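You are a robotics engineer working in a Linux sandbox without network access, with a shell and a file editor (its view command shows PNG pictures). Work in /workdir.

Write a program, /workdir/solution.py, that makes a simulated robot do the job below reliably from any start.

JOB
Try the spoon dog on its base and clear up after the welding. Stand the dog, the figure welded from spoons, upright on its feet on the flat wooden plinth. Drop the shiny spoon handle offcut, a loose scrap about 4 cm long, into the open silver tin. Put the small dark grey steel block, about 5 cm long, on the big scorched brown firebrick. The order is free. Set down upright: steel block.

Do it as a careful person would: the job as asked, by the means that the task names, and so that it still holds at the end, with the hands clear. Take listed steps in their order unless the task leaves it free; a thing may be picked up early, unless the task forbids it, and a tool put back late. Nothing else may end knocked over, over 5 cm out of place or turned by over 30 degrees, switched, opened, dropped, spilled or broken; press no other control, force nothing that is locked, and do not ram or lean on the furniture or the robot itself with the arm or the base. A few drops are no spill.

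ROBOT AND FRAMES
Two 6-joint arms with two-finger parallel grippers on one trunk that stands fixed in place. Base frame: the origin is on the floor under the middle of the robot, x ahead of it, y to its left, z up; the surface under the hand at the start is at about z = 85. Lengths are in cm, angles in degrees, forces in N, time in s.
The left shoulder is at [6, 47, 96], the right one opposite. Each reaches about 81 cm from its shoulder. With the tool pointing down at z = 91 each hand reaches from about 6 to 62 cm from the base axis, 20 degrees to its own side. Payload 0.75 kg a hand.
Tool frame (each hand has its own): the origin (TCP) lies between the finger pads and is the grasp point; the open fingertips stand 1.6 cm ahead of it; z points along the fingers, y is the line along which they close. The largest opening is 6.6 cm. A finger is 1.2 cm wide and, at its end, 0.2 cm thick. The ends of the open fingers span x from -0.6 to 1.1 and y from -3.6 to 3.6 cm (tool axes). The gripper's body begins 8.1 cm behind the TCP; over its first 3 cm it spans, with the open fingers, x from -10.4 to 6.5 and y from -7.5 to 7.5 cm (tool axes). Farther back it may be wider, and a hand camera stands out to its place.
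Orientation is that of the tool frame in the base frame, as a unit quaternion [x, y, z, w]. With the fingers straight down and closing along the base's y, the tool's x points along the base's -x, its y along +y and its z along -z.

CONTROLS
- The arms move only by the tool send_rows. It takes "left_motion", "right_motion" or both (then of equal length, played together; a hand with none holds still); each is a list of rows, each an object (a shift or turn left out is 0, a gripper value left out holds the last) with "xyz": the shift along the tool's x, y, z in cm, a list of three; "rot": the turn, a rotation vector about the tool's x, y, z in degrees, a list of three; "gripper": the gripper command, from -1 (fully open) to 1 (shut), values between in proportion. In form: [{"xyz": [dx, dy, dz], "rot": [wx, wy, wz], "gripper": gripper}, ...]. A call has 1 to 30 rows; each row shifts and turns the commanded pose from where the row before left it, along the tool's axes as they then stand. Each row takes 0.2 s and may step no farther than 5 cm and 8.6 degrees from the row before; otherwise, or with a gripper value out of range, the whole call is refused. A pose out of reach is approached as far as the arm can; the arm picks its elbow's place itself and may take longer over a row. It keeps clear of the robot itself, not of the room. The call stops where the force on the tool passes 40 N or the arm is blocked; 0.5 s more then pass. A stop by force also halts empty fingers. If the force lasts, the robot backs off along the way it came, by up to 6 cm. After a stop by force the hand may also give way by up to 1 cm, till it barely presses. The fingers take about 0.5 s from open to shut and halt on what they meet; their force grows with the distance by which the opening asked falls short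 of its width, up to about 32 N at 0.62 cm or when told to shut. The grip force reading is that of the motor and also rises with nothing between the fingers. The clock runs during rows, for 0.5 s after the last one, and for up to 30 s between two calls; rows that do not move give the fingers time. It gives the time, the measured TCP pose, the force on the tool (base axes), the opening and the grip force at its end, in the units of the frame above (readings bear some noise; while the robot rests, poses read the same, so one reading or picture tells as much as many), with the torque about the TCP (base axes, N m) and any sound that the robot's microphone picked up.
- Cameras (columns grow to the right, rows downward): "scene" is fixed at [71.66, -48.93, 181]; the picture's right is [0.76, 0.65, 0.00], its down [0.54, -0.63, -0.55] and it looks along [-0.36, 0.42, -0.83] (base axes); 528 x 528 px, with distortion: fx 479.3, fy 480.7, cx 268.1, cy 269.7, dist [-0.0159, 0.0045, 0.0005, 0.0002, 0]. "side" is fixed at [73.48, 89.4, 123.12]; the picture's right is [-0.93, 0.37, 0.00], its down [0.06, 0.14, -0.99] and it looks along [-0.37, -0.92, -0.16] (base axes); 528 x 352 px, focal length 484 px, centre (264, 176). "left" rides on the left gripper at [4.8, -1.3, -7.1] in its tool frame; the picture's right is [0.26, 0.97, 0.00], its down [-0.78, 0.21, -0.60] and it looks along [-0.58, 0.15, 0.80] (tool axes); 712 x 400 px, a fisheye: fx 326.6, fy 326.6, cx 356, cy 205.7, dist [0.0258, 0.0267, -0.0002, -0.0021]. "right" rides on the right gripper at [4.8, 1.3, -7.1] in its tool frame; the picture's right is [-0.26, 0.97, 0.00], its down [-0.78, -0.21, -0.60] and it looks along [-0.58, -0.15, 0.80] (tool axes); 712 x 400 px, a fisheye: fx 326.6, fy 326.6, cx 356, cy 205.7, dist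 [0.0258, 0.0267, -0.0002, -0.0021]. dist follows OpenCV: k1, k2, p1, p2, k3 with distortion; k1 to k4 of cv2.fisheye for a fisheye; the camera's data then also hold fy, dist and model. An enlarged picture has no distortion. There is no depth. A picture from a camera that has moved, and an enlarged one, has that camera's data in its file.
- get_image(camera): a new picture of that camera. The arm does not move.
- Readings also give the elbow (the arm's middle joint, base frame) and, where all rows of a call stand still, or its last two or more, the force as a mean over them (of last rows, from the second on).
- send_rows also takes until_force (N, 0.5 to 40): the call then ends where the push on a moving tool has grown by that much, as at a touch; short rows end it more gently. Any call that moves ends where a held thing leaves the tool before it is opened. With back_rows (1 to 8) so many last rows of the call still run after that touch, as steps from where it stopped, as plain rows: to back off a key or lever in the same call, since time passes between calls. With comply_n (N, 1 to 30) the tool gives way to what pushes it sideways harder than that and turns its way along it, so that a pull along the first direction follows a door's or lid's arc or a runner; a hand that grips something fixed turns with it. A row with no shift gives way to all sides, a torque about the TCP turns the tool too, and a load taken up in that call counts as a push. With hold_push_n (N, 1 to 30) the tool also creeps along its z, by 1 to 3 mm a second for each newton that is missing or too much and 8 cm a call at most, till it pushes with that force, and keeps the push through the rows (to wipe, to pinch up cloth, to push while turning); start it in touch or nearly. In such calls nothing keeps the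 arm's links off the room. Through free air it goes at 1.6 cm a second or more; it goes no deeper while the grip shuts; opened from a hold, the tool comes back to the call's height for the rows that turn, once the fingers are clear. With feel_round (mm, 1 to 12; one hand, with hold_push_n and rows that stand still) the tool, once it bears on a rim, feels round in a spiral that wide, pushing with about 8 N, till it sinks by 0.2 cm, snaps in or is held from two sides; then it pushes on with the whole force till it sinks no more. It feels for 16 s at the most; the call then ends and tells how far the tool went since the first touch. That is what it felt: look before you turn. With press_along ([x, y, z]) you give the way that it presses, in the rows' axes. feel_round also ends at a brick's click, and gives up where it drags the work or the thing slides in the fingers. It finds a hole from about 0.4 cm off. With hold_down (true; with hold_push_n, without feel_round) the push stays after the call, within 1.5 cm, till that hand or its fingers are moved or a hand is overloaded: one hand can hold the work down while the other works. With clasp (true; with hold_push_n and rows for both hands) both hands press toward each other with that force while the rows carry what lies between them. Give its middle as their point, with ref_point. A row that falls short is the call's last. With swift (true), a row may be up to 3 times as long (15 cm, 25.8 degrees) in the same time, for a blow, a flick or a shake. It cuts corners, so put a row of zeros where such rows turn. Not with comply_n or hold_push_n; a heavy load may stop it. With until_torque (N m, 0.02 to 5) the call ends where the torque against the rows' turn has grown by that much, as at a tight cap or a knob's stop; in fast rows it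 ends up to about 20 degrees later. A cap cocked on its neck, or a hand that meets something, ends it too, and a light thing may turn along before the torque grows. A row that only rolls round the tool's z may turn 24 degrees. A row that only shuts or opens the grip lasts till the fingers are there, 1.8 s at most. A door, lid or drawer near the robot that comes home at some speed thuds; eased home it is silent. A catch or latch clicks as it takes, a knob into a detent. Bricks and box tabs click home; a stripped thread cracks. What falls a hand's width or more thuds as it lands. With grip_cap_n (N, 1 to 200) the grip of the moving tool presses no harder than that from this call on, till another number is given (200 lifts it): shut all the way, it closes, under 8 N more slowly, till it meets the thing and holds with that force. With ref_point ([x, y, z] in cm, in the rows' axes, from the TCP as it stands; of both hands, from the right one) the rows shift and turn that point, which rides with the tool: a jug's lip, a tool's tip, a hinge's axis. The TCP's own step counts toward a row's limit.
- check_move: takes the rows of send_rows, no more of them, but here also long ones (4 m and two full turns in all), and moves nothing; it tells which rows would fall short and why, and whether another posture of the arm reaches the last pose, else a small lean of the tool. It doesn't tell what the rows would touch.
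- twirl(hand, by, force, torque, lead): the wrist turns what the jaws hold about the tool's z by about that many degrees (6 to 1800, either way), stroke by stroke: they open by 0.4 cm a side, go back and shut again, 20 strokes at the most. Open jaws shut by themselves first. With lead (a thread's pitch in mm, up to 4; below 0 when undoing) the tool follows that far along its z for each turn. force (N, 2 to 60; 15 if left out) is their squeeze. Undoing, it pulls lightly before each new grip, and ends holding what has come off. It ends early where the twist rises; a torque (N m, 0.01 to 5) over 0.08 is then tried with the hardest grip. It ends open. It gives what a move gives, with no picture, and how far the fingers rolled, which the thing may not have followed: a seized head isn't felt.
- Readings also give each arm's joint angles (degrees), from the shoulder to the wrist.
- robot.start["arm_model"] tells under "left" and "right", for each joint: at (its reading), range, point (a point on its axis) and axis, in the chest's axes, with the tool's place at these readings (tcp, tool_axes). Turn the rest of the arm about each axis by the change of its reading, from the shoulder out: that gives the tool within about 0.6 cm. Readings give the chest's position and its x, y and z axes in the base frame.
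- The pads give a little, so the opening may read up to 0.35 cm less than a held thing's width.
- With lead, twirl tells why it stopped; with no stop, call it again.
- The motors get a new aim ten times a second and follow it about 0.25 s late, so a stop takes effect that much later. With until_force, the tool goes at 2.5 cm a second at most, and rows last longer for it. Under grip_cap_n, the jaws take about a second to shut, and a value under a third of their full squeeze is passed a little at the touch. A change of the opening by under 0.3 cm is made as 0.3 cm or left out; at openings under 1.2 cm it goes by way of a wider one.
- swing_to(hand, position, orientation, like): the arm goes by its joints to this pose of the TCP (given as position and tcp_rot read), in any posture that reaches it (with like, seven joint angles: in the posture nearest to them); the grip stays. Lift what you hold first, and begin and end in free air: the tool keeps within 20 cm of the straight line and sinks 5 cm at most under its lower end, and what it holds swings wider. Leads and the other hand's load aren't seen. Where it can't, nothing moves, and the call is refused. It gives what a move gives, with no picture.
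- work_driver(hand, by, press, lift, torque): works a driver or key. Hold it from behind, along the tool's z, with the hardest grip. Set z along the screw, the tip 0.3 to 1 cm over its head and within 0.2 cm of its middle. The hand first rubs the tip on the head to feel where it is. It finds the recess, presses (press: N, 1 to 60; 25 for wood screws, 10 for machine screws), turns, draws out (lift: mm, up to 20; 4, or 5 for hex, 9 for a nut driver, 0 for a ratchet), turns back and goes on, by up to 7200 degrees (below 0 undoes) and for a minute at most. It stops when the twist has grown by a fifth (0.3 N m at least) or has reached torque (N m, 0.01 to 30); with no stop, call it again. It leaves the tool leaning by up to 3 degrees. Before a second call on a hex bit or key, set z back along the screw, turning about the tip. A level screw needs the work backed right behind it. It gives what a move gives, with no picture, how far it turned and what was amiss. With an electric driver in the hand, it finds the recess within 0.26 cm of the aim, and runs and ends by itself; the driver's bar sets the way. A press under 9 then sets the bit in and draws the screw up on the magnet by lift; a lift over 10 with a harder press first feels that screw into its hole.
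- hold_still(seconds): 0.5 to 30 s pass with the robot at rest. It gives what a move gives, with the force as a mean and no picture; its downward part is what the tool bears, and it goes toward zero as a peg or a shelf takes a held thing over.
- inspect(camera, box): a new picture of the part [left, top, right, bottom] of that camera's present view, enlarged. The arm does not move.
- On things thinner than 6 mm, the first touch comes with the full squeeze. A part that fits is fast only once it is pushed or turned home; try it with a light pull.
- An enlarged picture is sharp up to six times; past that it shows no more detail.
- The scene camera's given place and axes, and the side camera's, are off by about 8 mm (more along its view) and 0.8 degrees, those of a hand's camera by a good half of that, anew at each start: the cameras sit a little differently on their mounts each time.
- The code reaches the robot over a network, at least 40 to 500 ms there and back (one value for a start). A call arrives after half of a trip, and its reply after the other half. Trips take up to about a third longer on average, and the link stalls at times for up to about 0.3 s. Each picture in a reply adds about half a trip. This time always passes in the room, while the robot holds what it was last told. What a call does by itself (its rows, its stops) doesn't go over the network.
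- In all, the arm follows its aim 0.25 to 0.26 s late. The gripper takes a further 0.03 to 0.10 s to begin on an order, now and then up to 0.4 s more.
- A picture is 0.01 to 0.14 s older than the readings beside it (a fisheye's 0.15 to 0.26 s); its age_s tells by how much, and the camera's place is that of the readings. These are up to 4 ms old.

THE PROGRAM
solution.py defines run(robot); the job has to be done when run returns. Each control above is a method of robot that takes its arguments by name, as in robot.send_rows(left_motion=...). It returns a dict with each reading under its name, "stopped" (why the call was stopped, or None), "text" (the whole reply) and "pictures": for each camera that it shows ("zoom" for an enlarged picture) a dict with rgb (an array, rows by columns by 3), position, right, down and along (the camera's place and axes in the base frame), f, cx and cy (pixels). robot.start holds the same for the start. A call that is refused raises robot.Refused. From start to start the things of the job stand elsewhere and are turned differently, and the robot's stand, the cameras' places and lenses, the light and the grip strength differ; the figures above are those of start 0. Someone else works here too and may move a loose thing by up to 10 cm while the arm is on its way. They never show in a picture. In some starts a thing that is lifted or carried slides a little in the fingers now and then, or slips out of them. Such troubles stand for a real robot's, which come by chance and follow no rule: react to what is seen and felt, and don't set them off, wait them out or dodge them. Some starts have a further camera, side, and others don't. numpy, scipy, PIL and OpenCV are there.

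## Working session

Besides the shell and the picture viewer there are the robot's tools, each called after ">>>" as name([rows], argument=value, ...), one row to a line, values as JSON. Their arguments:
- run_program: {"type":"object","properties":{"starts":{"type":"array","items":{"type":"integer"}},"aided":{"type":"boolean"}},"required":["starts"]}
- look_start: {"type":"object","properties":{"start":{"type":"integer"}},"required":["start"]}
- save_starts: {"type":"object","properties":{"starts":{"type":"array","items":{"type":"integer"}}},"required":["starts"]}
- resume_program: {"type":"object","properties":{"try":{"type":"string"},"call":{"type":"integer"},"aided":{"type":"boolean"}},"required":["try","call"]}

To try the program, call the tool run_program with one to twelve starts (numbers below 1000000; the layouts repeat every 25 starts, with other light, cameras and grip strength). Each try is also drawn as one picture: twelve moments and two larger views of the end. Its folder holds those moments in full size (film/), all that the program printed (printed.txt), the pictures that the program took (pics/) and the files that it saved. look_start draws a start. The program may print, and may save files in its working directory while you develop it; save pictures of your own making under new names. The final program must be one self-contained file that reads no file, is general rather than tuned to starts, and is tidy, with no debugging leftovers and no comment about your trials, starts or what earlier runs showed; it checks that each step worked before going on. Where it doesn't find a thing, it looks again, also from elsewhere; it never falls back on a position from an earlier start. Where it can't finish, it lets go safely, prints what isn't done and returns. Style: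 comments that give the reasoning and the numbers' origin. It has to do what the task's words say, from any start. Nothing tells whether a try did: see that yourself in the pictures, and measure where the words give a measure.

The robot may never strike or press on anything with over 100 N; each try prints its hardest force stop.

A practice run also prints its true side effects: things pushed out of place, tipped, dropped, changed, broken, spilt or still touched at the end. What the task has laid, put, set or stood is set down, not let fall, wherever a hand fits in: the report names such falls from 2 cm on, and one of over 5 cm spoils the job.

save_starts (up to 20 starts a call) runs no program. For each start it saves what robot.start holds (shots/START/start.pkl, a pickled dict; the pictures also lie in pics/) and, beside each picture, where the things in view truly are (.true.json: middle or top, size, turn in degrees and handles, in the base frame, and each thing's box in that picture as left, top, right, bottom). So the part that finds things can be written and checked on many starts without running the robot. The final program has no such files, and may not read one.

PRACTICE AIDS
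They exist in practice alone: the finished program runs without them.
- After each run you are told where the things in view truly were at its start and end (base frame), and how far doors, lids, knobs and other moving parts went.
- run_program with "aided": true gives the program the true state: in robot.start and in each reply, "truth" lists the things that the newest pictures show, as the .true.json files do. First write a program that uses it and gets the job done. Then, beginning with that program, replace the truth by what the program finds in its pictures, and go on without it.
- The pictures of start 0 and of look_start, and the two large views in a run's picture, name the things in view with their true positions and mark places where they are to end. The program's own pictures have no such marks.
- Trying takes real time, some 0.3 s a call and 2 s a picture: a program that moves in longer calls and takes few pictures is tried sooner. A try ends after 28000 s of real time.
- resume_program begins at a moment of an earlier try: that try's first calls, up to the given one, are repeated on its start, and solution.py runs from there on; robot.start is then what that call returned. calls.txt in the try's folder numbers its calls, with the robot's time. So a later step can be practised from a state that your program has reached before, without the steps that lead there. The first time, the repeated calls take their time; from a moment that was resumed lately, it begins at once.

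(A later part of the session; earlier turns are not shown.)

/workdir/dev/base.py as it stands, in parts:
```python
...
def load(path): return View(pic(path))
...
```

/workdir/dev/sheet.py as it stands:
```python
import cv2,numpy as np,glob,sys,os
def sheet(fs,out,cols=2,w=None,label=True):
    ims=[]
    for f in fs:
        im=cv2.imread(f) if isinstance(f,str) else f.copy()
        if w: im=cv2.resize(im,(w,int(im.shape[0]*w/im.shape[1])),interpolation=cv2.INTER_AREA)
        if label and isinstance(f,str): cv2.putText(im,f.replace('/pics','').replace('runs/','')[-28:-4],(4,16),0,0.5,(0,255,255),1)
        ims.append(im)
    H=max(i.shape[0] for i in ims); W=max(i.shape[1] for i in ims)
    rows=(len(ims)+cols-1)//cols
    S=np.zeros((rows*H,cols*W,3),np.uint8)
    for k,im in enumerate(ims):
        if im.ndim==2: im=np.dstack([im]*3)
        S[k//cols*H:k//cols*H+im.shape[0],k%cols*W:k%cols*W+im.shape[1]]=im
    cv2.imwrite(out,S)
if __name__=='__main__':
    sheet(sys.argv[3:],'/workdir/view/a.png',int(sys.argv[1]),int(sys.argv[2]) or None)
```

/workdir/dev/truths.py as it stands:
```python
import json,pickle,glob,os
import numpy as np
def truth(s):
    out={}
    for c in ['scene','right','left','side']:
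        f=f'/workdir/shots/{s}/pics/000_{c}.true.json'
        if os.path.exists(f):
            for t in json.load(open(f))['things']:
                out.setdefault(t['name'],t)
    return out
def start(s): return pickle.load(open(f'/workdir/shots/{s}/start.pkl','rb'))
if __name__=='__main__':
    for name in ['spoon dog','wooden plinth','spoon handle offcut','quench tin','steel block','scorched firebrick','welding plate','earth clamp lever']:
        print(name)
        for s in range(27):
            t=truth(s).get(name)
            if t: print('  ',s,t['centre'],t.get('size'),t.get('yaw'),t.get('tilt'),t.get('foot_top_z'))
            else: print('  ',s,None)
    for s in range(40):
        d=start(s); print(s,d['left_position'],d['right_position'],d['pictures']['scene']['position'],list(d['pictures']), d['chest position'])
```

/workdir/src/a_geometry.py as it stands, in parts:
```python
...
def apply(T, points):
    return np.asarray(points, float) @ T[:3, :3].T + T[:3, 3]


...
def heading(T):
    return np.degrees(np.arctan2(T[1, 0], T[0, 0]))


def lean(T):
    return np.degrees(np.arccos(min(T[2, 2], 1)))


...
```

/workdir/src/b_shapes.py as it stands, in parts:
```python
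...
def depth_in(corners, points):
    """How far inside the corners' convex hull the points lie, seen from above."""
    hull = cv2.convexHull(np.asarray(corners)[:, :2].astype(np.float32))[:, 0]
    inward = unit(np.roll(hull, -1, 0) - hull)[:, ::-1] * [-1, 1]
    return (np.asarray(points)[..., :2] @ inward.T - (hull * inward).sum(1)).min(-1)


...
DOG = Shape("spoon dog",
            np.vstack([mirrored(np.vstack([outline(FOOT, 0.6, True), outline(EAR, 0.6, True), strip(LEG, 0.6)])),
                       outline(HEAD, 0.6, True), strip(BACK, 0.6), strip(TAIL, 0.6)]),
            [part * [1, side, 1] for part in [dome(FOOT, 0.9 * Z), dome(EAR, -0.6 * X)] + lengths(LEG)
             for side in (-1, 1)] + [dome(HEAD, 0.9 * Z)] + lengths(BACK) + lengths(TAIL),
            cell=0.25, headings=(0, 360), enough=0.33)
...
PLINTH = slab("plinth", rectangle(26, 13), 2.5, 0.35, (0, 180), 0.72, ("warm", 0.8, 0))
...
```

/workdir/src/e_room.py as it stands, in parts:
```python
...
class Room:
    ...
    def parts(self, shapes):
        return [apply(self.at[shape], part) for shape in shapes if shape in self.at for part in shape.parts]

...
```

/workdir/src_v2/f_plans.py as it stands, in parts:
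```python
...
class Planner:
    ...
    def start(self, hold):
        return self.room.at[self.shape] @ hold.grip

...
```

```bash
cd /workdir && cat src/f_plans.py
```

```text
# --------------------------------------------------------------------- plans

Hold = namedtuple("Hold", "grip opening cost")  # grip is the tool's pose in the thing's frame
Leg = namedtuple("Leg", "arm hold target last")  # one carry, to a tool pose; last unless it is a relay


def holds(point, depth, opening, azimuths, tilts, rolls=(0,), cost=0.0):
    """Ways to pinch a thing at a point, depth cm behind the fingertips. Straight down is best."""
    found = []
    for azimuth, tilt, roll in product(azimuths, tilts, rolls):
        axes = turn(Z, azimuth) @ turn(X, roll) @ pointing(0, tilt)
        grip = pose(point - axes @ (0.4, 0, 1.62 - depth), axes)
        tips = apply(grip, np.vstack(finger_parts(opening)))[:, 2].min()
        awry = abs(np.sin(np.radians(2 * azimuth)))
        found.append(Hold(shifted(grip, max(0, 0.1 - tips) * Z), opening, cost + abs(tilt) / 40 + (roll / 15) ** 2 + awry))
    return found


def flat_holds(point, slope, depth, opening):
    """Ways to pinch a strip that runs along x by its faces, with the fingers lying level."""
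    found = []
    for side, askew, roll in product((-90, 90), range(-50, 51, 10), (-90, 90)):
        axes = turn(Y, slope) @ pointing(side + askew, 90) @ turn(Z, roll)
        found.append(Hold(pose(point - axes @ (0.4, 0, 1.62 - depth), axes), opening, (askew / 40) ** 2))
    return found


# The pads reach 1.2 cm back from the fingertips. The dog's back is a strip 8 by 2 mm:
# pinched by its edges it creeps round till the dog lies over, so it is taken by its faces.
# The offcut may lie close to the brick: the jaws open little, and may come a bit askew.
DOG_PINCH = np.array([-0.4, 0, 9.78])
HOLDS = {rest.look: flat_holds(DOG_PINCH, 7, 0.7, 3.6) for rest in DOG.rests}
HOLDS[OFFCUT] = [hold for point, cost in (((-0.2, 0, 0.85), 0), ((0.5, 0, 0.75), 0.4)) for hold in holds(
    point, 0.55, 2.3, (0, 180, -12, 12, 168, 192), range(-30, 31, 15), (0, -9, 9), cost)]
HOLDS[BLOCK] = (holds((0, 0, 1.5), 0.8, 5.0, (0, 180), range(-45, 46, 15))
                + holds((0, 0, 1.5), 0.8, FULL_GAP, (90, 270), range(-45, 46, 15), cost=1.5))
# A fallen offcut is pinched as low as the fingers go. A block on its side is taken by its
# ends, with the hand leaning one way, and stood up by leaning the hand the other way.
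for fallen in OFFCUT.rests[1:]:
    HOLDS[fallen.look] = [hold._replace(grip=inverse(fallen.frame) @ hold.grip) for x in (-0.7, 0.7) for hold in holds(
        apply(fallen.frame, (x, 0, 0.85)), 0.9, 2.6, (0, 180, -15, 15, 165, 195), range(-40, 41, 20), (0, -15, 15, -30, 30))]
for fallen in BLOCK.rests[1:]:
    HOLDS[fallen.look] = [hold._replace(grip=inverse(fallen.frame) @ hold.grip)
                          for hold in holds((0, 0, 1.1), 0.6, FULL_GAP, (90, 270), (-42, -35, -28, 28, 35, 42))]
BASES = {DOG: PLINTH, BLOCK: BRICK, OFFCUT: TIN}


def backed(T, distance):
    """The tool pose T drawn back. Once its fingers are free, a level hand also rises."""
    U = T @ pose(-distance * Z)
    U[..., 2, 3] += 0.7 * max(0, distance - 3) * (1 - np.abs(T[..., 2, 2]))
    return U


def stands_on(corners, shape, T, margin):
    """Whether a shape at the pose (or poses) T stands inside these corners."""
    feet = shape.soles @ np.swapaxes(T[..., :3, :3], -1, -2) + T[..., None, :3, 3]
    return depth_in(corners, feet).min(-1) > margin


def spread_out(frame, xs, ys):
    """Level poses on a grid in a frame, at headings 15 degrees apart, and their (x, y, heading)."""
    numbers = np.array(list(product(xs, ys, range(0, 360, 15))), float)
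    return np.array([frame @ pose((x, y, 0), turn(Z, angle)) for x, y, angle in numbers]), numbers


def strain(arm, T):
    """A cost for working at the tool poses T: none with 12 degrees left in each joint.

    With the elbow nearly straight, friction reads as a large force and sets off false stops.
    """
    slack = np.minimum.reduce([arm.slack(U) for U in (T, backed(T, 3), pose(LIFT * Z) @ T)])
    straight = (1 - (arm.posture(T)[..., 2] - 32) / 25).clip(0)
    return np.where(slack > 0, (1 - slack / 12).clip(0) + straight, np.inf)


def wraps(arm, A, B):
    """Whether the short way between two tool poses would roll the forearm past its stop."""
    return np.abs(arm.posture(A) - arm.posture(B))[..., 3] > 180


class Planner:
    """Chooses the arm, the hold and the place for a thing, from where all things are now."""

    def __init__(self, room, shape, failed=(), holder=None):
        """failed: legs that went wrong. holder: the arm and the hold in which the thing is, if it is."""
        self.room, self.shape, self.failed, self.holder = room, shape, failed, holder
        self.obstacles = room.obstacles(but=shape)
        self.places, self.costs = self.final_places()
        self.body, self.known = cKDTree(shape.body), {}

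    def final_places(self):
        base = BASES[self.shape]
        if base is TIN:
            return None, None
        top = self.room.at[base] @ pose(np.r_[base.footprint.mean(0), base.height])
        places, numbers = spread_out(top, np.arange(-3, 3.1, 1.5), np.arange(-3, 3.1, 1.5))
        off = np.hypot(*numbers[:, :2].T)
        costs = off / 3 + (base is PLINTH) * 1.5 * np.abs(np.sin(np.radians(numbers[:, 2])))  # the dog lengthwise
        good = stands_on(self.room.parts([base])[0], self.shape, places, 0.9) & (off < 3.1)
        return places[good], costs[good]

    def drops(self, arm):
        """Tool poses over the tin. Rolled over, the hand has its camera on top and sees in."""
        mouth = self.room.at[TIN][:3, 3] + TIN_HEIGHT * Z
        bearing = np.degrees(np.arctan2(*(mouth - arm.foot)[1::-1]))
        poses, costs = [], []
        for swing, tilt, roll, short in product((0, -15, 15, -30, 30), range(0, 91, 10), (0, -145, 145, -160, 160), (0, 1, 2)):
            axes = pointing(bearing + swing, tilt) @ turn(Z, roll)
            # The flatter the fingers lie, the higher they must be to keep 2.5 cm off the rim.
            spot = mouth + (2.5 + 3 * (tilt / 90) ** 2) * Z - short * turn(Z, bearing) @ X
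            poses.append(pose(spot - axes @ (0.4, 0, 1.1), axes))
            costs.append(abs(swing) / 30 + abs(tilt - 40) / 60 + 2 * (roll == 0) + short ** 2)
        return np.array(poses), np.array(costs)

    def crowding(self, arm, hold, T):
        """A cost for how close the hand, on its way to and from T, comes to anything."""
        body = apply(T @ inverse(hold.grip), self.shape.body)
        way = [backed(T, d) for d in (0, 1.5, 3)] + [reachable(arm, backed(T, d)) for d in (5, 7)]
        own, dog, tin, low = np.min([self.room.clearance(arm, U, hold.opening, (body, *self.obstacles)) for U in way], 0)
        if self.holder and hold is self.holder[1]:
            own = 1
        if min(own, dog - 0.7, tin - 0.7, low) < 0.25:
            return np.inf
        shortfalls = np.array([0.9 - own, 0.9 - low, 2 - low, 2.5 - tin, 2.5 - dog, 4.5 - dog]).clip(0)
        return shortfalls @ (2, 2, 0.5, 1, 1.5, 0.5)

    def free(self, place):
        """Whether the thing has room at this place; what it would stand on does not count."""
        return all(np.isinf(self.body.query(apply(inverse(place), points[points[:, 2] > place[2, 3] + 0.2]),
                                            distance_upper_bound=margin)[0]).all()
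                   for points, margin in zip(self.obstacles, (3, 3, 1.5)))

    def endings(self, arm, hold):
        """The best three (cost, tool pose) at which this hold finishes the thing's journey."""
        key = arm.side, (None if self.places is None else id(hold))  # over the tin, one hold is like another
            targets, costs = self.drops(arm) if self.places is None else (self.places @ hold.grip, self.costs)
            turning = np.abs(arm.posture(targets) - arm.posture(self.room.at[self.shape] @ hold.grip))[:, 5]
            costs = costs + strain(arm, targets) + turning / 300
            found = [(np.inf, None)] * 3
            for k in np.argsort(costs)[:40]:
                if costs[k] < found[-1][0] - 0.3 and self.free(targets[k] @ inverse(hold.grip)):
                    found = cheapest(found + [(costs[k] + self.crowding(arm, hold, targets[k]), targets[k])])[:3]
            self.known[key] = [ending for ending in found if ending[1] is not None]

    def stopovers(self, rest):
        """Places on the plate, or on its own base, where the thing could wait for another hold."""
        room, look = self.room, rest.look
        places = spread_out(room.bench.plate, np.arange(-14, 14, 1.5), np.arange(-27, 28, 1.5))[0]
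        middles = places[:, :3, 3] + places[:, :3, :3] @ look.soles.mean(0)
        places[:, 2, 3] = room.ground(middles, self.shape)
        good = (places[:, 2, 3] == PLATE_TOP) & stands_on(room.bench.corners, look, places, 1.0)
        for slab in (PLINTH, BRICK):
            if slab in room.at:
                corners = room.parts([slab])[0]
                good &= depth_in(corners, middles) < -2
                good |= (slab is BASES[self.shape]) & stands_on(corners, look, places, 1.0)
        return places[good] @ rest.frame

    def carrying(self, leg, place):
        """A cost for the way of a leg that begins with the thing at this place."""
        end = shifted(leg.target, LIFT * Z) if self.places is not None or not leg.last else leg.target
        return self.room.route(leg.arm, place @ leg.hold.grip, end, 2.0, self.shape, leg.hold.grip)[0] / 100

    def takes(self, place, ways):
        """The (cost, arm, hold) by which the thing can be taken at a place, the best first."""
        takes = []
        for arm, hold in ways:
            cost = hold.cost + strain(arm, place @ hold.grip)
            cost += sum(leg.arm is arm and apart(leg.hold.grip, hold.grip)[1] < 8 for leg in self.failed)
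            if np.isfinite(cost):
                takes.append((cost + self.crowding(arm, hold, place @ hold.grip), arm, hold))
        return cheapest(take for take in takes if np.isfinite(take[0]))

    def finishes(self, place, takes):
        """The (cost, leg) that bring the thing from a place to the end of its journey, the best first."""
        return cheapest((take + cost, Leg(arm, hold, T, True))
                        for take, arm, hold in takes for cost, T in self.endings(arm, hold)
                        if not wraps(arm, place @ hold.grip, T))

    def plan(self):
        """The cost and the legs of the journey: one if a single hold can do it, else two."""
        here = self.room.at[self.shape]
        ways = product(self.room.arms, HOLDS[self.shape.rest(here).look])
        takes = [(0, *self.holder)] if self.holder else self.takes(here, ways)
        best, tried = (np.inf, None), []
        for cost, leg in self.finishes(here, takes):  # finding a way is slow, so only legs that differ are tried
            ends = here @ leg.hold.grip, leg.target
            if len(tried) < 8 and cost < best[0] - 1 and not any(
                    arm is leg.arm and max(apart(*pair)[1] for pair in zip(ends, others)) < 25 for arm, others in tried):
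                tried.append((leg.arm, ends))
                best = cheapest([best, (cost + self.carrying(leg, here), [leg])])[0]
        return self.relay(here, takes[:24]) if takes and not best[1] else best

    def relay(self, here, takes):
        """The cost and the legs of a journey by the stopover that suits two holds best."""
        rest = self.shape.rest(here) if self.shape is OFFCUT else self.shape.rests[0]
        places = self.stopovers(rest)
        gives = cheapest((hold.cost + cost, arm, hold, T) for arm, hold in product(self.room.arms, HOLDS[rest.look])
                         for cost, T in self.endings(arm, hold)[:1])[:40]
        if not gives:
            return np.inf, None

        def awkwardness(cost, arm, hold, other_end):
            T = places @ hold.grip
            return cost + strain(arm, T) + np.where(wraps(arm, other_end, T), np.inf, 0)

        brought = np.array([awkwardness(cost, arm, hold, here @ hold.grip) for cost, arm, hold in takes])
        fetched = np.array([awkwardness(*give) for give in gives])
        far = np.linalg.norm(places[:, :3] - here[:3], axis=1) @ [0.3, 0, 0, 0.03]
        costs = brought.min(0) + fetched.min(0) + far
        journeys = [(np.inf, None, None)] * 6
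        for k in np.argsort(costs)[:400]:
            if costs[k] < journeys[-1][0] - 0.5 and self.free(places[k]):
                firsts = [(brought[i, k], Leg(*takes[i][1:], places[k] @ takes[i][2].grip, False))
                          for i in np.argsort(brought[:, k])[:3]]
                cost, first = cheapest((cost + self.crowding(*leg[:3]), leg) for cost, leg in firsts)[0]
                ways = [gives[i][1:3] for i in np.argsort(fetched[:, k])[:3] if np.isfinite(cost)]
                for more, second in self.finishes(places[k], self.takes(places[k], ways))[:1]:
                    journeys = cheapest(journeys + [(cost + more + far[k], places[k], [first, second])])[:6]
        # Handling a thing twice is a risk in itself.
        return cheapest([(np.inf, None)] + [(3 + cost + self.carrying(legs[0], here) + self.carrying(legs[1], place), legs)
                                            for cost, place, legs in journeys if legs])[0]

    def leg(self):
        """The next carry."""
        self.debug, legs = self.plan()
        if not legs:
            raise Trouble(f"no hand can take the {self.shape.name} to the {BASES[self.shape].name}")
        return legs[0]
```

```bash
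cd /workdir && cat src/g_job.py; cat dev/log.py; cat dev/exp11.py; cat build.sh
```

```text
# ----------------------------------------------------------------------- job

PINCH = np.array([0.4, 0, 0.9])  # the middle of the pads, in the tool frame
REARING = 9.0


class Lost(Trouble):
    def __init__(self, shape):
        super().__init__(f"the {shape.name} is not where it should be")
        self.shape = shape


def pitch(T):
    """Degrees by which a shape's front end hangs down."""
    return -np.degrees(np.arcsin(T[2, 0]))


def pitched(T, about, degrees):
    """The pose T, turned nose down about one of its own points."""
    return T @ pose(about) @ pose(axes=turn(Y, degrees)) @ pose(-np.asarray(about))


class Job:
    def __init__(self, robot):
        self.room = Room(robot)
        self.binned = False
        self.failed = {shape: [] for shape in BASES}

    # ---- finding

    def survey(self):
        room = self.room
        for arm in room.arms:  # out of the fixed camera's way, well above everything
            arm.follow([arm.home], 4)
        for swing in (0, 30, -30):
            for arm in room.arms if swing else ():
                arm.follow([pose(arm.shoulder, turn(Z, swing * arm.sign)) @ shifted(arm.home, -arm.shoulder)], 4)
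            views = room.find_plate(room.tiles())
            if views:
                break
        else:
            raise Trouble("the welding plate is not in sight")
        for shape, floor in ((TIN, BENCH), (DOG, PLATE_TOP), (PLINTH, PLATE_TOP), (BRICK, PLATE_TOP)):
            room.seek(shape, views, floors=[floor])
        room.bench.draw([view.without(room.parts(room.at)) for view in views])
        for arm, T in self.lookouts()[:2]:
            room.go(arm, T)
            views.append(arm.look(room.bench))
        for shape in (BLOCK, OFFCUT):
            room.seek(shape, views, floors=[PLATE_TOP])

    def lookouts(self):
        """Hand poses above everything from which to look over the bench, the most useful first."""
        middle = self.room.bench.plate[:3, 3]
        spots = [(-12, -10, 0, 0), (-12, 16, 0, 0), (-16, 4, 0, 0), (-10, 28, -40, 0), (-10, -22, 40, 0),
                 (0, 14, 0, 15), (0, -10, 0, 15), (12, 16, 0, 30), (12, -12, 0, 30)]
        found = []
        for k, (x, y, azimuth, tilt) in enumerate(spots):
            arm = self.room.arms[1 - k if k < 2 else int(middle[1] + y < 0)]
            found.append((arm, reachable(arm, pose(middle + (x, y, 26), pointing(azimuth, tilt)))))
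        return found

    def find(self, shape):
        """Look for a thing from one place after another, first round where it was last."""
        room = self.room
        last = room.at.get(shape)
        if last is not None:
            room.upset.add(shape)
        room.park(room.arms)
        tiles = room.tiles()
        room.review([other for other in room.at if other is not shape], tiles)
        if shape.radius > 4 and room.seek(shape, tiles, last, within=25):
            return
        tries = [(arm, T, 25) for arm, T in self.lookouts()]
        if last is not None:  # a hand camera sees best what lies some 10 cm ahead of the fingers
            tries.sort(key=lambda one: np.hypot(*(one[1][:2, 3] + (10, 0) - last[:2, 3])))
            tries = [(arm, T, 13) for arm, T, _ in tries[:3]] + tries
        for arm, T, within in tries:
            if room.route(arm, arm.tool, T, arm.gap)[1]:
                room.go(arm, T)
                if room.seek(shape, tiles + [arm.look(room.bench)], last, within):
                    return
        room.at.pop(shape, None)
        raise Trouble(f"the {shape.name} is nowhere to be seen")

    def views(self, arm, radius=24):
        """What the hand sees, and the fixed camera round the fingers."""
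        hand = arm.look(self.room.bench)
        return [self.room.close_up(arm.tool[:3, 3] - 3 * Z, radius), hand]

    def moved(self, since):
        """The things, of those given with their earlier poses, that someone has moved."""
        return [shape for shape, T in since.items() if changed(shape, T, self.room.at[shape])]

    def in_fingers(self, arm, shape, views):
        """Find a thing that is between the fingers; it may have slid or swung there."""
        T = self.room.at[shape]
        pinch = apply(inverse(T) @ arm.tool, PINCH)
        guesses = [pitched(T @ pose(slide), pinch, angle) for angle in range(-42, 43, 3)
                   for slide in (0 * X, X, -X, -0.5 * Z)]
        guesses += [pitched(T, (shape.soles[:, 0].max(), 0, 0), angle) for angle in range(3, 45, 3)]
        guesses = sorted(guesses, key=lambda guess: -score(shape, views, guess))[:3] + [T]
        fits = [settle(shape, views, guess, (0.5, 0.5, 0.5, 0.06, 0.06, 0.06)) for guess in guesses]
        best, T = max(((score(shape, views, fit) + 0.1 * shape.enough * (fit is fits[-1]), fit) for fit in fits),
                      key=lambda match: match[0])
        self.debug = best, self.room.at[shape]
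        if best > 0.7 * shape.enough:
            self.room.at[shape] = T
        return best > 0.7 * shape.enough

    # ---- handling

    def take(self, shape, leg):
        """Come up to the thing in stages, looking at each, and pinch it."""
        room, (arm, hold, _, _) = self.room, leg
        planned = dict(room.at)
        arm.open_to(hold.opening)
        room.go(arm, reachable(arm, backed(room.at[shape] @ hold.grip, 7)))
        for stage, distance in enumerate((3, 0, 0, 0, 0)):
            # Close up, the fingers may hide it.
            if not room.review(room.at if stage < 2 else [shape], self.views(arm)).get(shape, stage > 0):
                raise Lost(shape)
            for other in self.moved(planned):
                raise Trouble(f"the {other.name} is not where it was")
            room.at[shape] = facing_like(shape, room.at[shape], planned[shape])
            aim = backed(room.at[shape] @ hold.grip, distance)
            if stage >= 2 and (np.abs((inverse(arm.tool) @ aim)[:3, 3]) < (0.4, 0.3, 0.25)).all():
                break
            if not arm.move(aim, 0.3 if distance else 0.18, 0.7):
                raise Trouble(f"the hand was stopped near the {shape.name}")
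        arm.shut()
        if not arm.holding:
            raise Trouble(f"the fingers closed past the {shape.name}")

    def under(self, shape):
        """Where a thing that is in the air would lie if it came straight down."""
        T = self.room.at[shape]
        return shape.resting(T, self.room.ground(apply(T, shape.soles.mean(0)), shape))

    def with_load(self, shape, arm, move, *args):
        """Make a move with a thing in the hand, and keep track of the thing."""
        grip = inverse(self.room.at[shape]) @ arm.tool
        result = move(*args)
        self.room.at[shape] = arm.tool @ inverse(grip)
        # The dog's back can slide in behind the pads, where shut fingers still carry it.
        if not arm.holding and not (shape is DOG and self.in_fingers(arm, DOG, self.views(arm))):
            self.room.at[shape] = self.under(shape)
            raise Lost(shape)
        return result

    def carry(self, shape, leg):
        """Bring the thing over the end of its leg, and return that leg as it then is."""
        room, arm, base = self.room, leg.arm, BASES[shape]
        for _ in range(8):
            others = {other: T for other, T in room.at.items() if other is not shape}
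            grip = inverse(room.at[shape]) @ arm.tool
            arrived = self.with_load(shape, arm, room.travel, arm, self.over_end(shape, leg, grip), shape, grip)
            views = self.views(arm)
            self.in_fingers(arm, shape, views)
            if not room.review(others, views).get(base) and arrived and leg.last:
                if not room.seek(base, [room.close_up(others[base][:3, 3], 32)], others[base]):
                    raise Lost(base)
            grip = inverse(room.at[shape]) @ arm.tool
            aim = self.over_end(shape, leg, grip)
            if self.moved(others) or arm.slack(aim) < -2:
                leg = Planner(room, shape, holder=(arm, leg.hold._replace(grip=grip))).leg()
            elif arrived and apart(arm.tool, aim)[0] < 1 and apart(arm.tool, aim)[1] < 4:
                return leg
        raise Trouble(f"the {shape.name} does not stay still in the fingers")

    def over_end(self, shape, leg, grip):
        """The tool's pose before it lets go or lowers the thing, for the grip as it now is."""
        if shape is OFFCUT and leg.last:
            return leg.target
        place = leg.target @ inverse(leg.hold.grip)
        if shape is DOG and lean(place) < 5:
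            place = pitched(place, apply(grip, PINCH), -REARING)
            place[2, 3] += (leg.target @ inverse(leg.hold.grip))[2, 3] - apply(place, DOG.soles)[:, 2].min()
        return shifted(place @ grip, LIFT * Z)

    def drop(self, arm):
        """Let the offcut fall into the tin."""
        room = self.room
        if depth_in(room.parts([TIN])[0], room.parts([OFFCUT])[0]).min() < 0.5:
            raise Trouble("the offcut is not over the tin's mouth")
        arm.open_to(3)
        if self.in_fingers(arm, OFFCUT, self.views(arm)):
            arm.open_to(FULL_GAP)
        del room.at[OFFCUT]
        self.binned = True

    def set_down(self, shape, leg):
        """Stand the thing on what is under it, and let go once it rests there."""
        room, arm = self.room, leg.arm
        rest = shifted(self.over_end(shape, leg, inverse(room.at[shape]) @ arm.tool), -LIFT * Z)
        if shape is DOG and lean(room.at[DOG]) < 20:
            self.with_load(shape, arm, arm.move, shifted(rest, 0.4 * Z), 0.2, 0.3, 2)
            self.let_down(arm)
        else:
            self.with_load(shape, arm, arm.move, shifted(rest, 0.8 * Z), 0.25, 0.4, 2)
            self.with_load(shape, arm, arm.press, rest, 4)
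            arm.relax()
        arm.open_to(leg.hold.opening)
        room.at[shape] = self.under(shape)

    def let_down(self, arm):
        """Ease the dog from its heels onto its soles.

        Its weight is so near its toes that the least rocking throws it on its nose. So the
        fingers open while it still rears; it lies on the lower one, which then sinks slowly.
        """
        room, gap = self.room, 2.0
        arm.open_to(gap)
        room.at[DOG] = pitched(shifted(room.at[DOG], -0.4 * Z), (DOG.soles[:, 0].min(), 0, 0), 3)
        for _ in range(3):
            self.in_fingers(arm, DOG, self.views(arm))
            T = room.at[DOG]
            back = apply(T, DOG_PINCH)[2] - (DOG_PINCH[0] - DOG.soles[:, 0].min()) * T[2, 0]
            sink = apply(arm.tool, PINCH)[2] - back
            if sink < 0.4 and abs(pitch(T)) < 1.5:
                return
            arm.follow([shifted(arm.tool, -np.clip(sink, 0.3, 2) * Z)], 0.05)
            room.at[DOG] = pitched(T, DOG_PINCH, -pitch(T))
            room.at[DOG][2, 3] = back - DOG_PINCH[2]

    def withdraw(self, arm):
        arm.follow([reachable(arm, backed(arm.tool, distance)) for distance in (3, 7)], 1.0)

    def done(self, shape):
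        if shape is OFFCUT:
            return self.binned
        room, base = self.room, BASES[shape]
        if shape not in room.at or base not in room.at:
            return False
        T, corners = room.at[shape], room.parts([base])[0]
        return (abs(T[2, 3] - room.top(base)) < 0.5 and lean(T) < 5
                and stands_on(corners, shape, T, 0.4) and depth_in(corners, T[:3, 3]) > 2.5)

    def put_back(self, shape, leg, origin):
        """Return a thing to where it was taken or, with no way there, lower it where it is."""
        grip = leg.hold.grip
        try:
            leg = self.carry(shape, Leg(leg.arm, leg.hold, origin @ grip, False))
        except Trouble:
            leg = Leg(leg.arm, leg.hold, self.under(shape) @ grip, False)
        if leg.arm.holding:
            self.leave(shape, leg)

    def leave(self, shape, leg):
        if shape is OFFCUT and leg.last:
            self.drop(leg.arm)
        else:
            self.set_down(shape, leg)

    def shift(self, shape, leg):
        """Take the thing, carry it and leave it; whatever happens, the hand ends open and drawn back."""
        room, arm = self.room, leg.arm
        origin = None
        try:
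            self.take(shape, leg)
            origin = room.at[shape]
            self.leave(shape, self.carry(shape, leg))
        except Trouble:
            if origin is not None and arm.holding:
                self.put_back(shape, leg, origin)
            raise
        finally:
            arm.open_to(max(arm.gap, leg.hold.opening))
            self.withdraw(arm)
        if shape in room.at and not room.review([shape], self.views(arm)).get(shape):
            raise Lost(shape)

    def deliver(self, shape):
        room = self.room
        for _ in range(6):
            for needed in (BASES[shape], shape):
                if needed not in room.at and not self.done(shape):
                    self.find(needed)
            if self.done(shape):
                return
            leg = Planner(room, shape, self.failed[shape]).leg()
            try:
                self.shift(shape, leg)
            except Trouble as trouble:
                print(trouble)
                self.failed[shape].append(leg)
                if isinstance(trouble, Lost):
                    self.find(trouble.shape)

    def order(self):
        """The things still to do, in the order that plans best: each may be in another's way."""
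        plans = {}

        def rehearsal(order):
            room, total, shifts = copy.copy(self.room), 0, set()
            room.at = dict(room.at)
            for k, shape in enumerate(order):
                key = shape, frozenset(shifts)
                if key not in plans:
                    known = shape in room.at and BASES[shape] in room.at
                    plans[key] = Planner(room, shape).plan() if known else (np.inf, None)
                cost, legs = plans[key]
                total += cost if legs else 100 - k
                if legs:
                    shifts.add(shape)
                    room.at[shape] = legs[-1].target @ inverse(legs[-1].hold.grip)
                    if shape is OFFCUT:
                        del room.at[shape]
            return total

        return min(permutations(shape for shape in BASES if not self.done(shape)), key=rehearsal)

    def check(self):
        """With the hands clear, look once more at what has been set down."""
        room = self.room
        room.park(room.arms)
        seen = room.review(room.at, room.tiles())
        for shape in (DOG, BLOCK):
            if not seen.get(shape) and self.done(shape):
                self.find(shape)
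        room.park(room.arms)


def facing_like(shape, T, earlier):
    """T, or T turned end for end if the shape looks the same that way and it was so before."""
    frame = shape.rest(T).frame
    if shape is not DOG and T[:3, 0] @ earlier[:3, 0] < 0:
        return T @ inverse(frame) @ pose(axes=turn(Z, 180)) @ frame
    return T


def run(robot):
    job = Job(robot)
    try:
        job.survey()
        for _ in range(2):  # what cannot be done at first may be once the rest is out of the way
            for shape in job.order():
                try:
                    job.deliver(shape)
                except Trouble as trouble:
                    print(trouble)
            job.check()
            if all(job.done(shape) for shape in BASES):
                break
    except Trouble as trouble:
        print(trouble)
    for shape, base in BASES.items():
        print(f"{shape.name} to the {base.name}: {'done' if job.done(shape) else 'NOT done'}")


# ---- dev logging
import pickle, time, traceback, sys
np.set_printoptions(precision=2,suppress=True,linewidth=200)
_run=run
NAMES={DOG:('spoon dog',180),BLOCK:('steel block',90),OFFCUT:('spoon handle offcut',180),PLINTH:('wooden plinth',0),BRICK:('scorched firebrick',90),TIN:('quench tin',0)}
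class Spy:
    def __init__(s,robot): s.r=robot; s.start=robot.start; s.Refused=robot.Refused; s.n=0; s.truth={t['name']:t for t in robot.start.get('truth',[])}; s.t=0
    def __getattr__(s,name):
        def call(**k):
            r=getattr(s.r,name)(**k); s.n+=1; s.t=r.get('t',s.t)
            for t in r.get('truth') or []: s.truth[t['name']]=t
            for p in (r.get('pictures') or {}).values(): p['n']=s.n
            if r.get('stopped') or 'out of reach' in r['text']: L('   STOP',[l[:150] for l in r['text'].split('\n') if 'reach' in l], r.get('stopped'))
            snd=[l for l in r['text'].split('\n') if 'sound' in l.lower() or 'heard' in l.lower() or 'thud' in l.lower()]
            if snd: L('   SOUND',snd,[k for k in r if 'sound' in k])
            return r
        return call
def L(*a): print(f'[{SPY.n}]',*a,file=OUT,flush=True)
def wrap(cls,name,after):
    f=getattr(cls,name)
    def g(*a,**k):
        r=f(*a,**k); after(r,*a,**k); return r
    setattr(cls,name,g)
def run(robot):
    global SPY,OUT
    SPY=Spy(robot); OUT=open('out.txt','w'); rec=[]; W=[np.eye(4)]
    def tr(shape):
        t=SPY.truth.get(NAMES[shape][0])
        return '' if not t else f"| true {apply(W[0],t['centre'])} yaw {(t['yaw']+NAMES[shape][1]+heading(W[0])+180)%360-180:.0f} tilt {t['tilt']}"
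    def vi(r,v,p): v.n=p.get('n',0); v.kind='zoom' if not p.get('model') else 'hand'
    wrap(View,'__init__',vi)
    def pack(views): return [(v.n,v.kind,v.frame,np.packbits(v.open),v.open.shape) for v in views]
    def plate(r,room,views):
        L('plate',[round(m[0],2) for m in room.debug[:2]])
        if r and 'welding plate' in SPY.truth:
            W[0]=room.bench.plate@inverse(pose(np.array(SPY.truth['welding plate']['centre'])+Z))
        rec.append(('plate',room.bench and room.bench.plate,W[0]))
    wrap(Room,'find_plate',plate)
    def seek(r,room,shape,views,near=None,*a,**k):
        m=room.debug; m=[x for x in m if x[1] is room.at.get(shape)]+m if r else m; T=m[0][1] if m else np.eye(4)
        other=max([s for s,U in m if np.linalg.norm((U-T)[:3,3])>1.5],default=0)
        moved=near is None or np.linalg.norm((T-near)[:3,3])>0.6
        if moved or not r or shape in FOCUS: L('  seek',shape.name,bool(r),round(m[0][0],2) if m else None,'2nd',round(other,2),T[:3,3],round(heading(T)),f'lean {lean(T):.0f}' if lean(T)>3 else '',tr(shape))
        rec.append(('seek',shape.name,pack(views),near,k.get('floors'),{s.name:T for s,T in room.at.items()},SPY.truth.get(NAMES[shape][0]),bool(r),m[:1]))
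    FOCUS=[]
    wrap(Room,'seek',seek)
    def look(r,arm,bench):
        g,f=arm.debug; e=twist_between(g,f[0]) if f else None
        (not f or np.abs(e[:3]).max()>.25) and L(' look',arm.side,tuple(map(int,getattr(bench,'debug',(0,0)))),*((e[:3],np.degrees(e[3:]).round(1)) if f else ('NO FIX',)))
    wrap(Arm,'look',look)
    wrap(Arm,'move',lambda r,arm,T,*a,**k:L(' move',r,'left',(inverse(arm.tool)@T)[:3,3],round(apart(arm.tool,T)[1],1)))
    wrap(Arm,'press',lambda r,arm,T,f:L(' press left',twist_between(arm.tool,T)[:3],'behind',(arm.read-arm.bearing)[:3,3],'gap',arm.gap,arm.reply[arm.side+'_force']))
    wrap(Arm,'relax',lambda r,arm:L(' relax',arm.tool[:3,3],arm.reply[arm.side+'_force']))
    wrap(Arm,'open_to',lambda r,arm,g:L(' open',arm.tool[:3,3]))
    wrap(Arm,'shut',lambda r,arm:L(' shut gap',arm.gap,arm.squeeze))
    wrap(Room,'travel',lambda r,room,arm,B,*a,**k:L('travel',arm.side,r,B[:3,3].round(),room.debug,'left',round(apart(arm.tool,B)[0],1),'gap',arm.gap))
    def inf(r,job,arm,shape,views):
        sc,before=job.debug; T=job.room.at[shape]; d=twist_between(np.eye(4),inverse(before)@T)
        L('  in fingers',round(sc,2),*((T[:3,3],'pitch',round(pitch(T),1),'roll',round(np.degrees(np.arcsin(T[2,1])),1),'chg',d[:3],np.degrees(d[3:]).round(1)) if r else ('NONE',)),tr(shape))
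        rec.append(('fingers',shape.name,pack(views),arm.tool,before,T,SPY.truth.get(NAMES[shape][0])))
    wrap(Job,'in_fingers',inf)
    def leg(r,pl):
        R=r.hold.grip[:3,:3]; FOCUS[:]=[pl.shape]
        L('PLAN',pl.shape.name,r.arm.side,f'dir{np.degrees(np.arctan2(R[1,2],R[0,2])):.0f} cam{"head" if R[0,0]>0 else "tail"} dip{-np.degrees(np.arcsin(R[2,2])):.0f}' if abs(R[2,1])>.8 else f'az{np.degrees(np.arctan2(-R[0,1],R[1,1])):.0f} roll{np.degrees(np.arcsin(R[2,1])):.0f} tilt{np.degrees(np.arctan2(-R[2,0],-R[2,2])):.0f}',f'cost {pl.debug:.1f}','last' if r.last else 'RELAY',r.target[:3,3])
    wrap(Planner,'leg',leg)
    wrap(Job,'order',lambda r,job:L('ORDER',[s.name for s in r]))
    wrap(Trouble,'__init__',lambda r,t,*a:L('TROUBLE',t))
    try: _run(SPY)
    except Exception: L(traceback.format_exc()); raise
    finally: pickle.dump(rec,open('rec.pkl','wb')); L('end t',SPY.t); OUT.close()


# ---- dev: let each thing fall once on its way
_travel=Room.travel; DROPPED=set()
def travel(self,arm,B,held=None,grip=None):
    if held and held not in DROPPED:
        DROPPED.add(held); self.park(o for o in self.arms if o is not arm)
        rng=np.random.default_rng(int(abs(arm.tool[0,3])*1e4))
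        _,way=self.route(arm,arm.tool,B,arm.gap,held,grip); k=max(2,int(len(way)*rng.uniform(.1,.85)))
        arm.follow(way[:k],1.5); arm.open_to(FULL_GAP if held is not OFFCUT else 2.5)
        if held is DOG: arm.follow([arm.tool@pose(-2.5*Z)],3)
        arm.shut(); L('SABOTAGE',held.name,k,len(way),arm.tool[:3,3],arm.gap); return False
    return _travel(self,arm,B,held,grip)
Room.travel=travel
#!/bin/bash
cd /workdir; cat src/*.py $@ > solution.py; python3 -c "import ast;ast.parse(open('/workdir/solution.py').read())"
```

```bash
cd /workdir && for s in 119 108; do echo "== $s"; sed 's/  */ /g' runs/027_start$s/out.txt | grep -E "PLAN|TROUBLE|STOP|travel|ORDER|end t" | cut -c1-210; done
```

```text
== 119
[10] travel right True [ 28. -25. 113.] [25, 25] left 0.1 gap 6.6
[12] travel right True [ 24. -47. 114.] [25, 26] left 0.3 gap 6.6
[13] travel left True [ 26. 5. 113.] [47, 49] left 0.4 gap 6.6
[14] ORDER ['offcut', 'spoon dog', 'steel block']
[14] PLAN offcut right az-12 roll-9 tilt30 cost 12.7 last [ 73.21 -20.94 100.56]
[16] travel left True [ 24. 47. 114.] [47, 48] left 0.4 gap 6.6
[17] travel right True [29. 8. 96.] [66, 67, 65, 70] left 0.6 gap 2.31
[30] travel right True [ 73. -21. 101.] [None, None, None, 507] left 0.3 gap 0.92
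[33] travel right True [ 73. -21. 101.] [20] left 0.1 gap 0.92
[40] PLAN spoon dog right dir-70 camtail dip2 cost 2.3 last [ 35.11 -30.03 99.27]
[43] travel right True [ 39. -6. 100.] [None, None, None, 60] left 0.5 gap 3.64
[54] travel right True [ 35. -30. 102.] [51] left 0.3 gap 0.2
[70] PLAN steel block left az180 roll0 tilt30 cost 2.7 last [45.26 7.92 92.28]
[72] STOP ['right hand out of reach, approached as far as the arm can: row 5 (row 5: joint 5 at its end (1 is at the shoulder); short by 1.1 cm and 1.0 degrees)'] None
[72] travel right False [ 24. -47. 114.] [44, 46, 57, 47] left 26.4 gap 3.6
[73] STOP ['right hand out of reach, approached as far as the arm can: row 3 (row 3: joint 5 at its end (1 is at the shoulder); short by 1.1 cm and 1.0 degrees)'] None
[73] travel right False [ 24. -47. 114.] [38, 37, 50, 38] left 26.1 gap 3.6
[73] TROUBLE the right arm is stopped on its way
[75] PLAN steel block left az-0 roll0 tilt-15 cost 2.7 last [45.11 8.44 92.05]
[77] STOP ['right hand out of reach, approached as far as the arm can: row 2 (row 2: joint 5 at its end (1 is at the shoulder); short by 0.7 cm and 1.0 degrees)'] None
[77] travel right False [ 24. -47. 114.] [37, 37, 50, 38] left 25.9 gap 3.6
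[79] travel right True [ 24. -47. 114.] [37, 36, 49, 37] left 0.3 gap 3.6
[81] travel left True [28. -9. 96.] [118, 123, 118, 123] left 0.5 gap 5.0
[94] travel left True [45. 8. 94.] [63] left 0.8 gap 1.94
[105] travel left True [ 24. 47. 114.] [55, 58, 61, 58] left 0.4 gap 5.07
[112] end t 261.9
== 108
[9] travel right True [ 26. -16. 113.] [34, 35] left 0.6 gap 6.59
[11] travel right True [ 24. -47. 114.] [33, 35] left 0.3 gap 6.59
[12] travel left True [ 26. 10. 113.] [41, 42] left 0.4 gap 6.59
[13] ORDER ['steel block', 'spoon dog', 'offcut']
[13] PLAN steel block left az180 roll0 tilt-15 cost 2.2 last [42.3 16.87 92.06]
[16] travel left True [22. 3. 96.] [40, 44, 45, 41] left 0.2 gap 4.99
[21] TROUBLE the steel block is not where it was
[23] PLAN steel block left az180 roll0 tilt-0 cost 1.9 last [42.54 16.68 92.19]
[25] travel left True [27. 10. 96.] [10, 10] left 0.3 gap 4.99
[38] travel left True [43. 17. 94.] [60] left 0.2 gap 1.95
[49] PLAN spoon dog left dir-60 camhead dip3 cost 2.6 last [ 37.63 -21.41 99.38]
[51] travel left True [ 35. 1. 100.] [61, 71, 63, 53] left 0.2 gap 3.55
[63] travel left True [ 38. -21. 102.] [44] left 0.5 gap 0.22
[78] PLAN offcut left az-0 roll-9 tilt-0 cost 11.3 last [ 63.73 -5.89 101.67]
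[81] travel left True [28. 20. 96.] [None, None, None, 59] left 0.2 gap 2.3
[92] travel left True [ 64. -6. 102.] [282, 427, 293, 282] left 0.4 gap 1.02
[100] travel left True [ 24. 47. 114.] [68, 75, 75, 69] left 0.4 gap 3.01
[106] ORDER ['spoon dog']
[106] PLAN spoon dog left dir-90 camhead dip0 cost 1.8 last [ 37.91 -20.99 99.31]
[109] travel left True [ 38. -14. 102.] [None, None, None, 75] left 0.3 gap 3.62
[119] travel left True [ 38. -21. 102.] [9] left 1.5 gap 0.22
[122] travel left True [ 38. -21. 102.] [1] left 0.2 gap 0.22
[140] travel left True [ 24. 47. 114.] [None, None, None, 77] left 0.6 gap 3.62
[146] end t 313.9
```

```bash
cd /workdir && sed 's/  */ /g' runs/027_start108/out.txt | awk -F'[][]' '$2>=62 && $2<=78 || $2>=98' | cut -c1-220; python3 - <<'E'
import pickle
s=pickle.load(open('shots/0/start.pkl','rb'))
for j in s['arm_model']['right']['joints'] if 'joints' in s['arm_model']['right'] else s['arm_model']['right'].items(): print(j)
E
```

```text
[62] shut gap 0.22 29.1
[63] travel left True [ 38. -21. 102.] [44] left 0.5 gap 0.22
[65] in fingers 0.64 [ 40.6 -21.36 91.86] pitch -8.5 roll -0.1 chg [ 0.18 -0.15 -0. ] [-0.9 0.2 -0.1] | true [ 39.06 -21.7 100.8 ] yaw 12 tilt 8
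[66] move True left [-0.05 -0.01 -0.07] 0.2
[67] open [ 37.62 -21.51 100.76]
[69] in fingers 0.72 [ 40.29 -21.37 90.24] pitch -4.3 roll -0.3 chg [-0.25 0.11 -0.14] [-0.7 1.6 -5.1] | true [ 39.45 -21.4 99.3 ] yaw 7 tilt 4
[72] look left (6, 13) NO FIX
[73] in fingers 0.68 [ 39.64 -21.29 89.63] pitch -0.3 roll 0.0 chg [0.1 0.17 0.05] [ 0.4 -0.3 0.4] | true [ 39.45 -21.3 98.7 ] yaw 8 tilt 0
[74] open [ 37.5 -21.52 99.72]
[75] open [ 37.5 -21.51 99.71]
[77] look left (6, 13) NO FIX
[78] seek spoon dog True 0.66 2nd 0.2 [ 39.61 -21.34 89.51] 8 | true [ 39.45 -21.3 98.7 ] yaw 8 tilt 0
[78] PLAN offcut left az-0 roll-9 tilt-0 cost 11.3 last [ 63.73 -5.89 101.67]
[98] open [ 63.97 -5.89 101.06]
[100] travel left True [ 24. 47. 114.] [68, 75, 75, 69] left 0.4 gap 3.01
[106] ORDER ['spoon dog']
[106] PLAN spoon dog left dir-90 camhead dip0 cost 1.8 last [ 37.91 -20.99 99.31]
[107] open [ 23.77 47.05 113.58]
[109] travel left True [ 38. -14. 102.] [None, None, None, 75] left 0.3 gap 3.62
[110] look left (73, 94) NO FIX
[111] seek spoon dog True 0.58 2nd 0.24 [ 39.48 -21.43 89.48] 8 | true [ 39.45 -21.3 98.7 ] yaw 8 tilt 0
[112] move True left [-0.04 -0.1 0.02] 0.4
[113] look left (73, 94) NO FIX
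[114] seek spoon dog True 0.5 2nd 0.18 [ 39.44 -21.45 89.48] 8 | true [ 39.45 -21.3 98.7 ] yaw 8 tilt 0
[115] move True left [-0.03 0. -0.01] 0.3
[116] look left (73, 94) NO FIX
[117] seek spoon dog True 0.53 2nd 0.12 [ 39.45 -21.42 89.5 ] 8 | true [ 39.45 -21.3 98.7 ] yaw 8 tilt 0
[118] shut gap 0.22 29.1
[119] travel left True [ 38. -21. 102.] [9] left 1.5 gap 0.22
[121] in fingers 0.55 [ 40.35 -21.34 90.81] pitch -8.0 roll 0.7 chg [-0.07 -0.17 0. ] [-0.7 0.4 0.5] | true [ 39.16 -21.6 99.9 ] yaw 13 tilt 8
[122] travel left True [ 38. -21. 102.] [1] left 0.2 gap 0.22
[123] look left (45, 49) [ 0.02 0.04 -0.27] [-0.5 -0. 0.1]
[124] in fingers 0.52 [ 40.19 -21.36 92.18] pitch -9.3 roll 0.4 chg [-0.02 0.03 -0.11] [ 0.4 0. -0.2] | true [ 38.76 -21.61 101.3 ] yaw 12 tilt 10
[126] move True left [ 0.16 -0.08 0.05] 0.2
[127] open [ 37.92 -21.05 100.85]
[129] in fingers 0.62 [ 40.49 -21.18 90.33] pitch -5.6 roll -0.0 chg [ 0.21 0.13 -0.16] [0.1 0.5 0.4] | true [ 39.55 -21.3 99.4 ] yaw 13 tilt 5
[133] in fingers 0.57 [ 39.48 -21.5 89.43] pitch 0.8 roll 0.2 chg [-0.11 -0.08 -0.01] [ 0.2 0.8 -0.2] | true [ 39.65 -21.2 98.7 ] yaw 13 tilt 0
[134] open [ 38.05 -21.03 99.37]
[135] open [ 38.06 -21.03 99.35]
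[137] look left (16, 22) NO FIX
[138] seek spoon dog True 0.59 2nd 0.14 [ 39.73 -21.4 89.47] 13 | true [ 39.65 -21.2 98.7 ] yaw 13 tilt 0
[140] travel left True [ 24. 47. 114.] [None, None, None, 77] left 0.6 gap 3.62
[146] seek spoon dog True 0.61 2nd 0.21 [ 39.73 -21.36 89.47] 13 | true [ 39.65 -21.2 98.7 ] yaw 13 tilt 0
[146] end t 313.9
('at', [49.56, 7.22, 0.0, 62.94, 0.17, 110.33, 49.42])
('range', [[-175.0, 175.0], [-104.0, 70.0], [0.0, 0.0], [2.0, 178.0], [-175.0, 175.0], [-105.0, 126.0], [-175.0, 175.0]])
('point', [[6.0, -47.0, -4.8], [6.0, -47.0, 0.0], [6.0, -47.0, 0.0], [12.28, -39.63, 29.01], [24.48, -25.31, 35.8], [30.58, -18.15, 39.19], [30.5, -18.2, 28.72]])
('axis', [[0.0, 0.0, 1.0], [-0.7611, 0.6487, 0.0], [0.0, 0.0, 0.0], [-0.7611, 0.6487, 0.0], [0.6102, 0.7159, 0.3393], [-0.7617, 0.6479, 0.0028], [-0.0078, -0.0048, -1.0]])
('slides', [False, False, False, False, False, False, False])
('tcp', [30.44, -18.25, 19.22])
('tool_axes', [[-1.0, -0.0026, 0.007], [-0.0026, 1.0, -0.0047], [-0.007, -0.0047, -1.0]])
```

```bash
cd /workdir && cat runs/027_start108/printed.txt | tail -30; sed -n 70,80p runs/027_start119/calls.txt | cut -c1-300
```

```text
the steel block is not where it was
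spoon dog to the plinth: done
steel block to the firebrick: done
offcut to the tin: done
70 181.8 s inspect
71 187.3 s send_rows
72 189.5 s send_rows
73 191.2 s send_rows
74 192.7 s send_rows
75 195.2 s send_rows
76 200.1 s send_rows
77 201.6 s send_rows
78 208.6 s send_rows
79 210.3 s send_rows
80 217.7 s send_rows
```

```bash
cd /workdir && cat dev/base.py | head -40; cat > /tmp/a.py <<'E'
exec(open('/workdir/dev/base.py').read())
rec=pickle.load(open('/workdir/runs/027_start108/rec.pkl','rb'))
for r in rec:
    if r[0]=='seek' and r[1] in('spoon dog','plinth') and r[2][-1][0]>=70:
        at=r[5]; T=at['spoon dog']; P=at['plinth']; c=apply(P,PLINTH.parts[0])
        feet=apply(T,DOG.soles)
        print(r[2][-1][0],r[1],r[7],T[:3,3].round(2),round(heading(T),1),round(lean(T),1),P[:3,3].round(2),round(heading(P),1),'feet',depth_in(c,feet).min().round(2),'mid',depth_in(c,T[:3,3]).round(2))
E
python3 /tmp/a.py
```

```text
import sys,json,pickle,glob,time,os
sys.path.insert(0,'/workdir/dev')
for f in sorted(glob.glob('/workdir/src/*.py')): exec(compile(open(f).read(),f,'exec'))
from sheet import sheet
from truths import truth,start
np.set_printoptions(precision=2,suppress=True,linewidth=170)
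def pic(path):
    d=json.load(open(path+'.json')); d['rgb']=cv2.imread(path+'.png')[...,::-1].copy(); return d
def load(path): return View(pic(path))
def draw(v,E,col=(0,255,0),im=None,k=1):
    if im is None: im=cv2.resize(v.rgb[...,::-1],None,fx=k,fy=k,interpolation=cv2.INTER_CUBIC)
    for u,w in (v.project(E[:,:3])+0.5)*k-0.5:
        if abs(u)<5000 and abs(w)<5000: cv2.circle(im,(int(round(u*8)),int(round(w*8))),6,col,-1,cv2.LINE_AA,3)
    return im
def rd(r,h): return pose(r[h+'_position'],Rotation.from_quat(r[h+'_tcp_rot']).as_matrix())
77 spoon dog True [ 39.61 -21.34  89.51] 7.7 0.0 [ 40.34 -23.2   86.99] 177.7 feet 0.42 mid 4.68
94 plinth True [ 39.61 -21.34  89.51] 7.7 0.0 [ 40.36 -23.26  86.99] 177.5 feet 0.38 mid 4.62
93 spoon dog True [ 39.63 -21.34  89.5 ] 7.7 0.0 [ 40.36 -23.26  86.99] 177.5 feet 0.38 mid 4.62
106 plinth True [ 39.63 -21.34  89.5 ] 7.7 0.0 [ 40.33 -23.26  86.99] 177.8 feet 0.34 mid 4.6
106 spoon dog True [ 39.58 -21.36  89.5 ] 7.8 0.0 [ 40.33 -23.26  86.99] 177.8 feet 0.38 mid 4.63
110 plinth True [ 39.58 -21.36  89.5 ] 7.8 0.0 [ 40.36 -23.23  86.98] 177.6 feet 0.44 mid 4.67
110 spoon dog True [ 39.48 -21.43  89.48] 7.9 0.0 [ 40.36 -23.23  86.98] 177.6 feet 0.52 mid 4.74
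113 plinth True [ 39.48 -21.43  89.48] 7.9 0.0 [ 40.33 -23.18  86.97] 177.3 feet 0.59 mid 4.8
113 spoon dog True [ 39.44 -21.45  89.48] 7.9 0.0 [ 40.33 -23.18  86.97] 177.3 feet 0.62 mid 4.82
116 spoon dog True [ 39.45 -21.42  89.5 ] 7.8 0.0 [ 40.33 -23.18  86.97] 177.3 feet 0.58 mid 4.78
120 plinth True [ 40.35 -21.34  90.81] 13.1 8.1 [ 40.34 -23.18  86.97] 177.4 feet 0.93 mid 4.66
123 plinth True [ 40.19 -21.36  92.18] 12.0 9.3 [ 40.34 -23.21  86.97] 177.6 feet 0.81 mid 4.66
137 spoon dog True [ 39.73 -21.4   89.47] 13.1 0.0 [ 40.34 -23.21  86.97] 177.6 feet 0.97 mid 4.72
146 plinth True [ 39.73 -21.4   89.47] 13.1 0.0 [ 40.35 -23.25  87.  ] -2.1 feet 0.91 mid 4.68
146 spoon dog True [ 39.73 -21.36  89.47] 13.0 0.0 [ 40.35 -23.25  87.  ] -2.1 feet 0.87 mid 4.64
```

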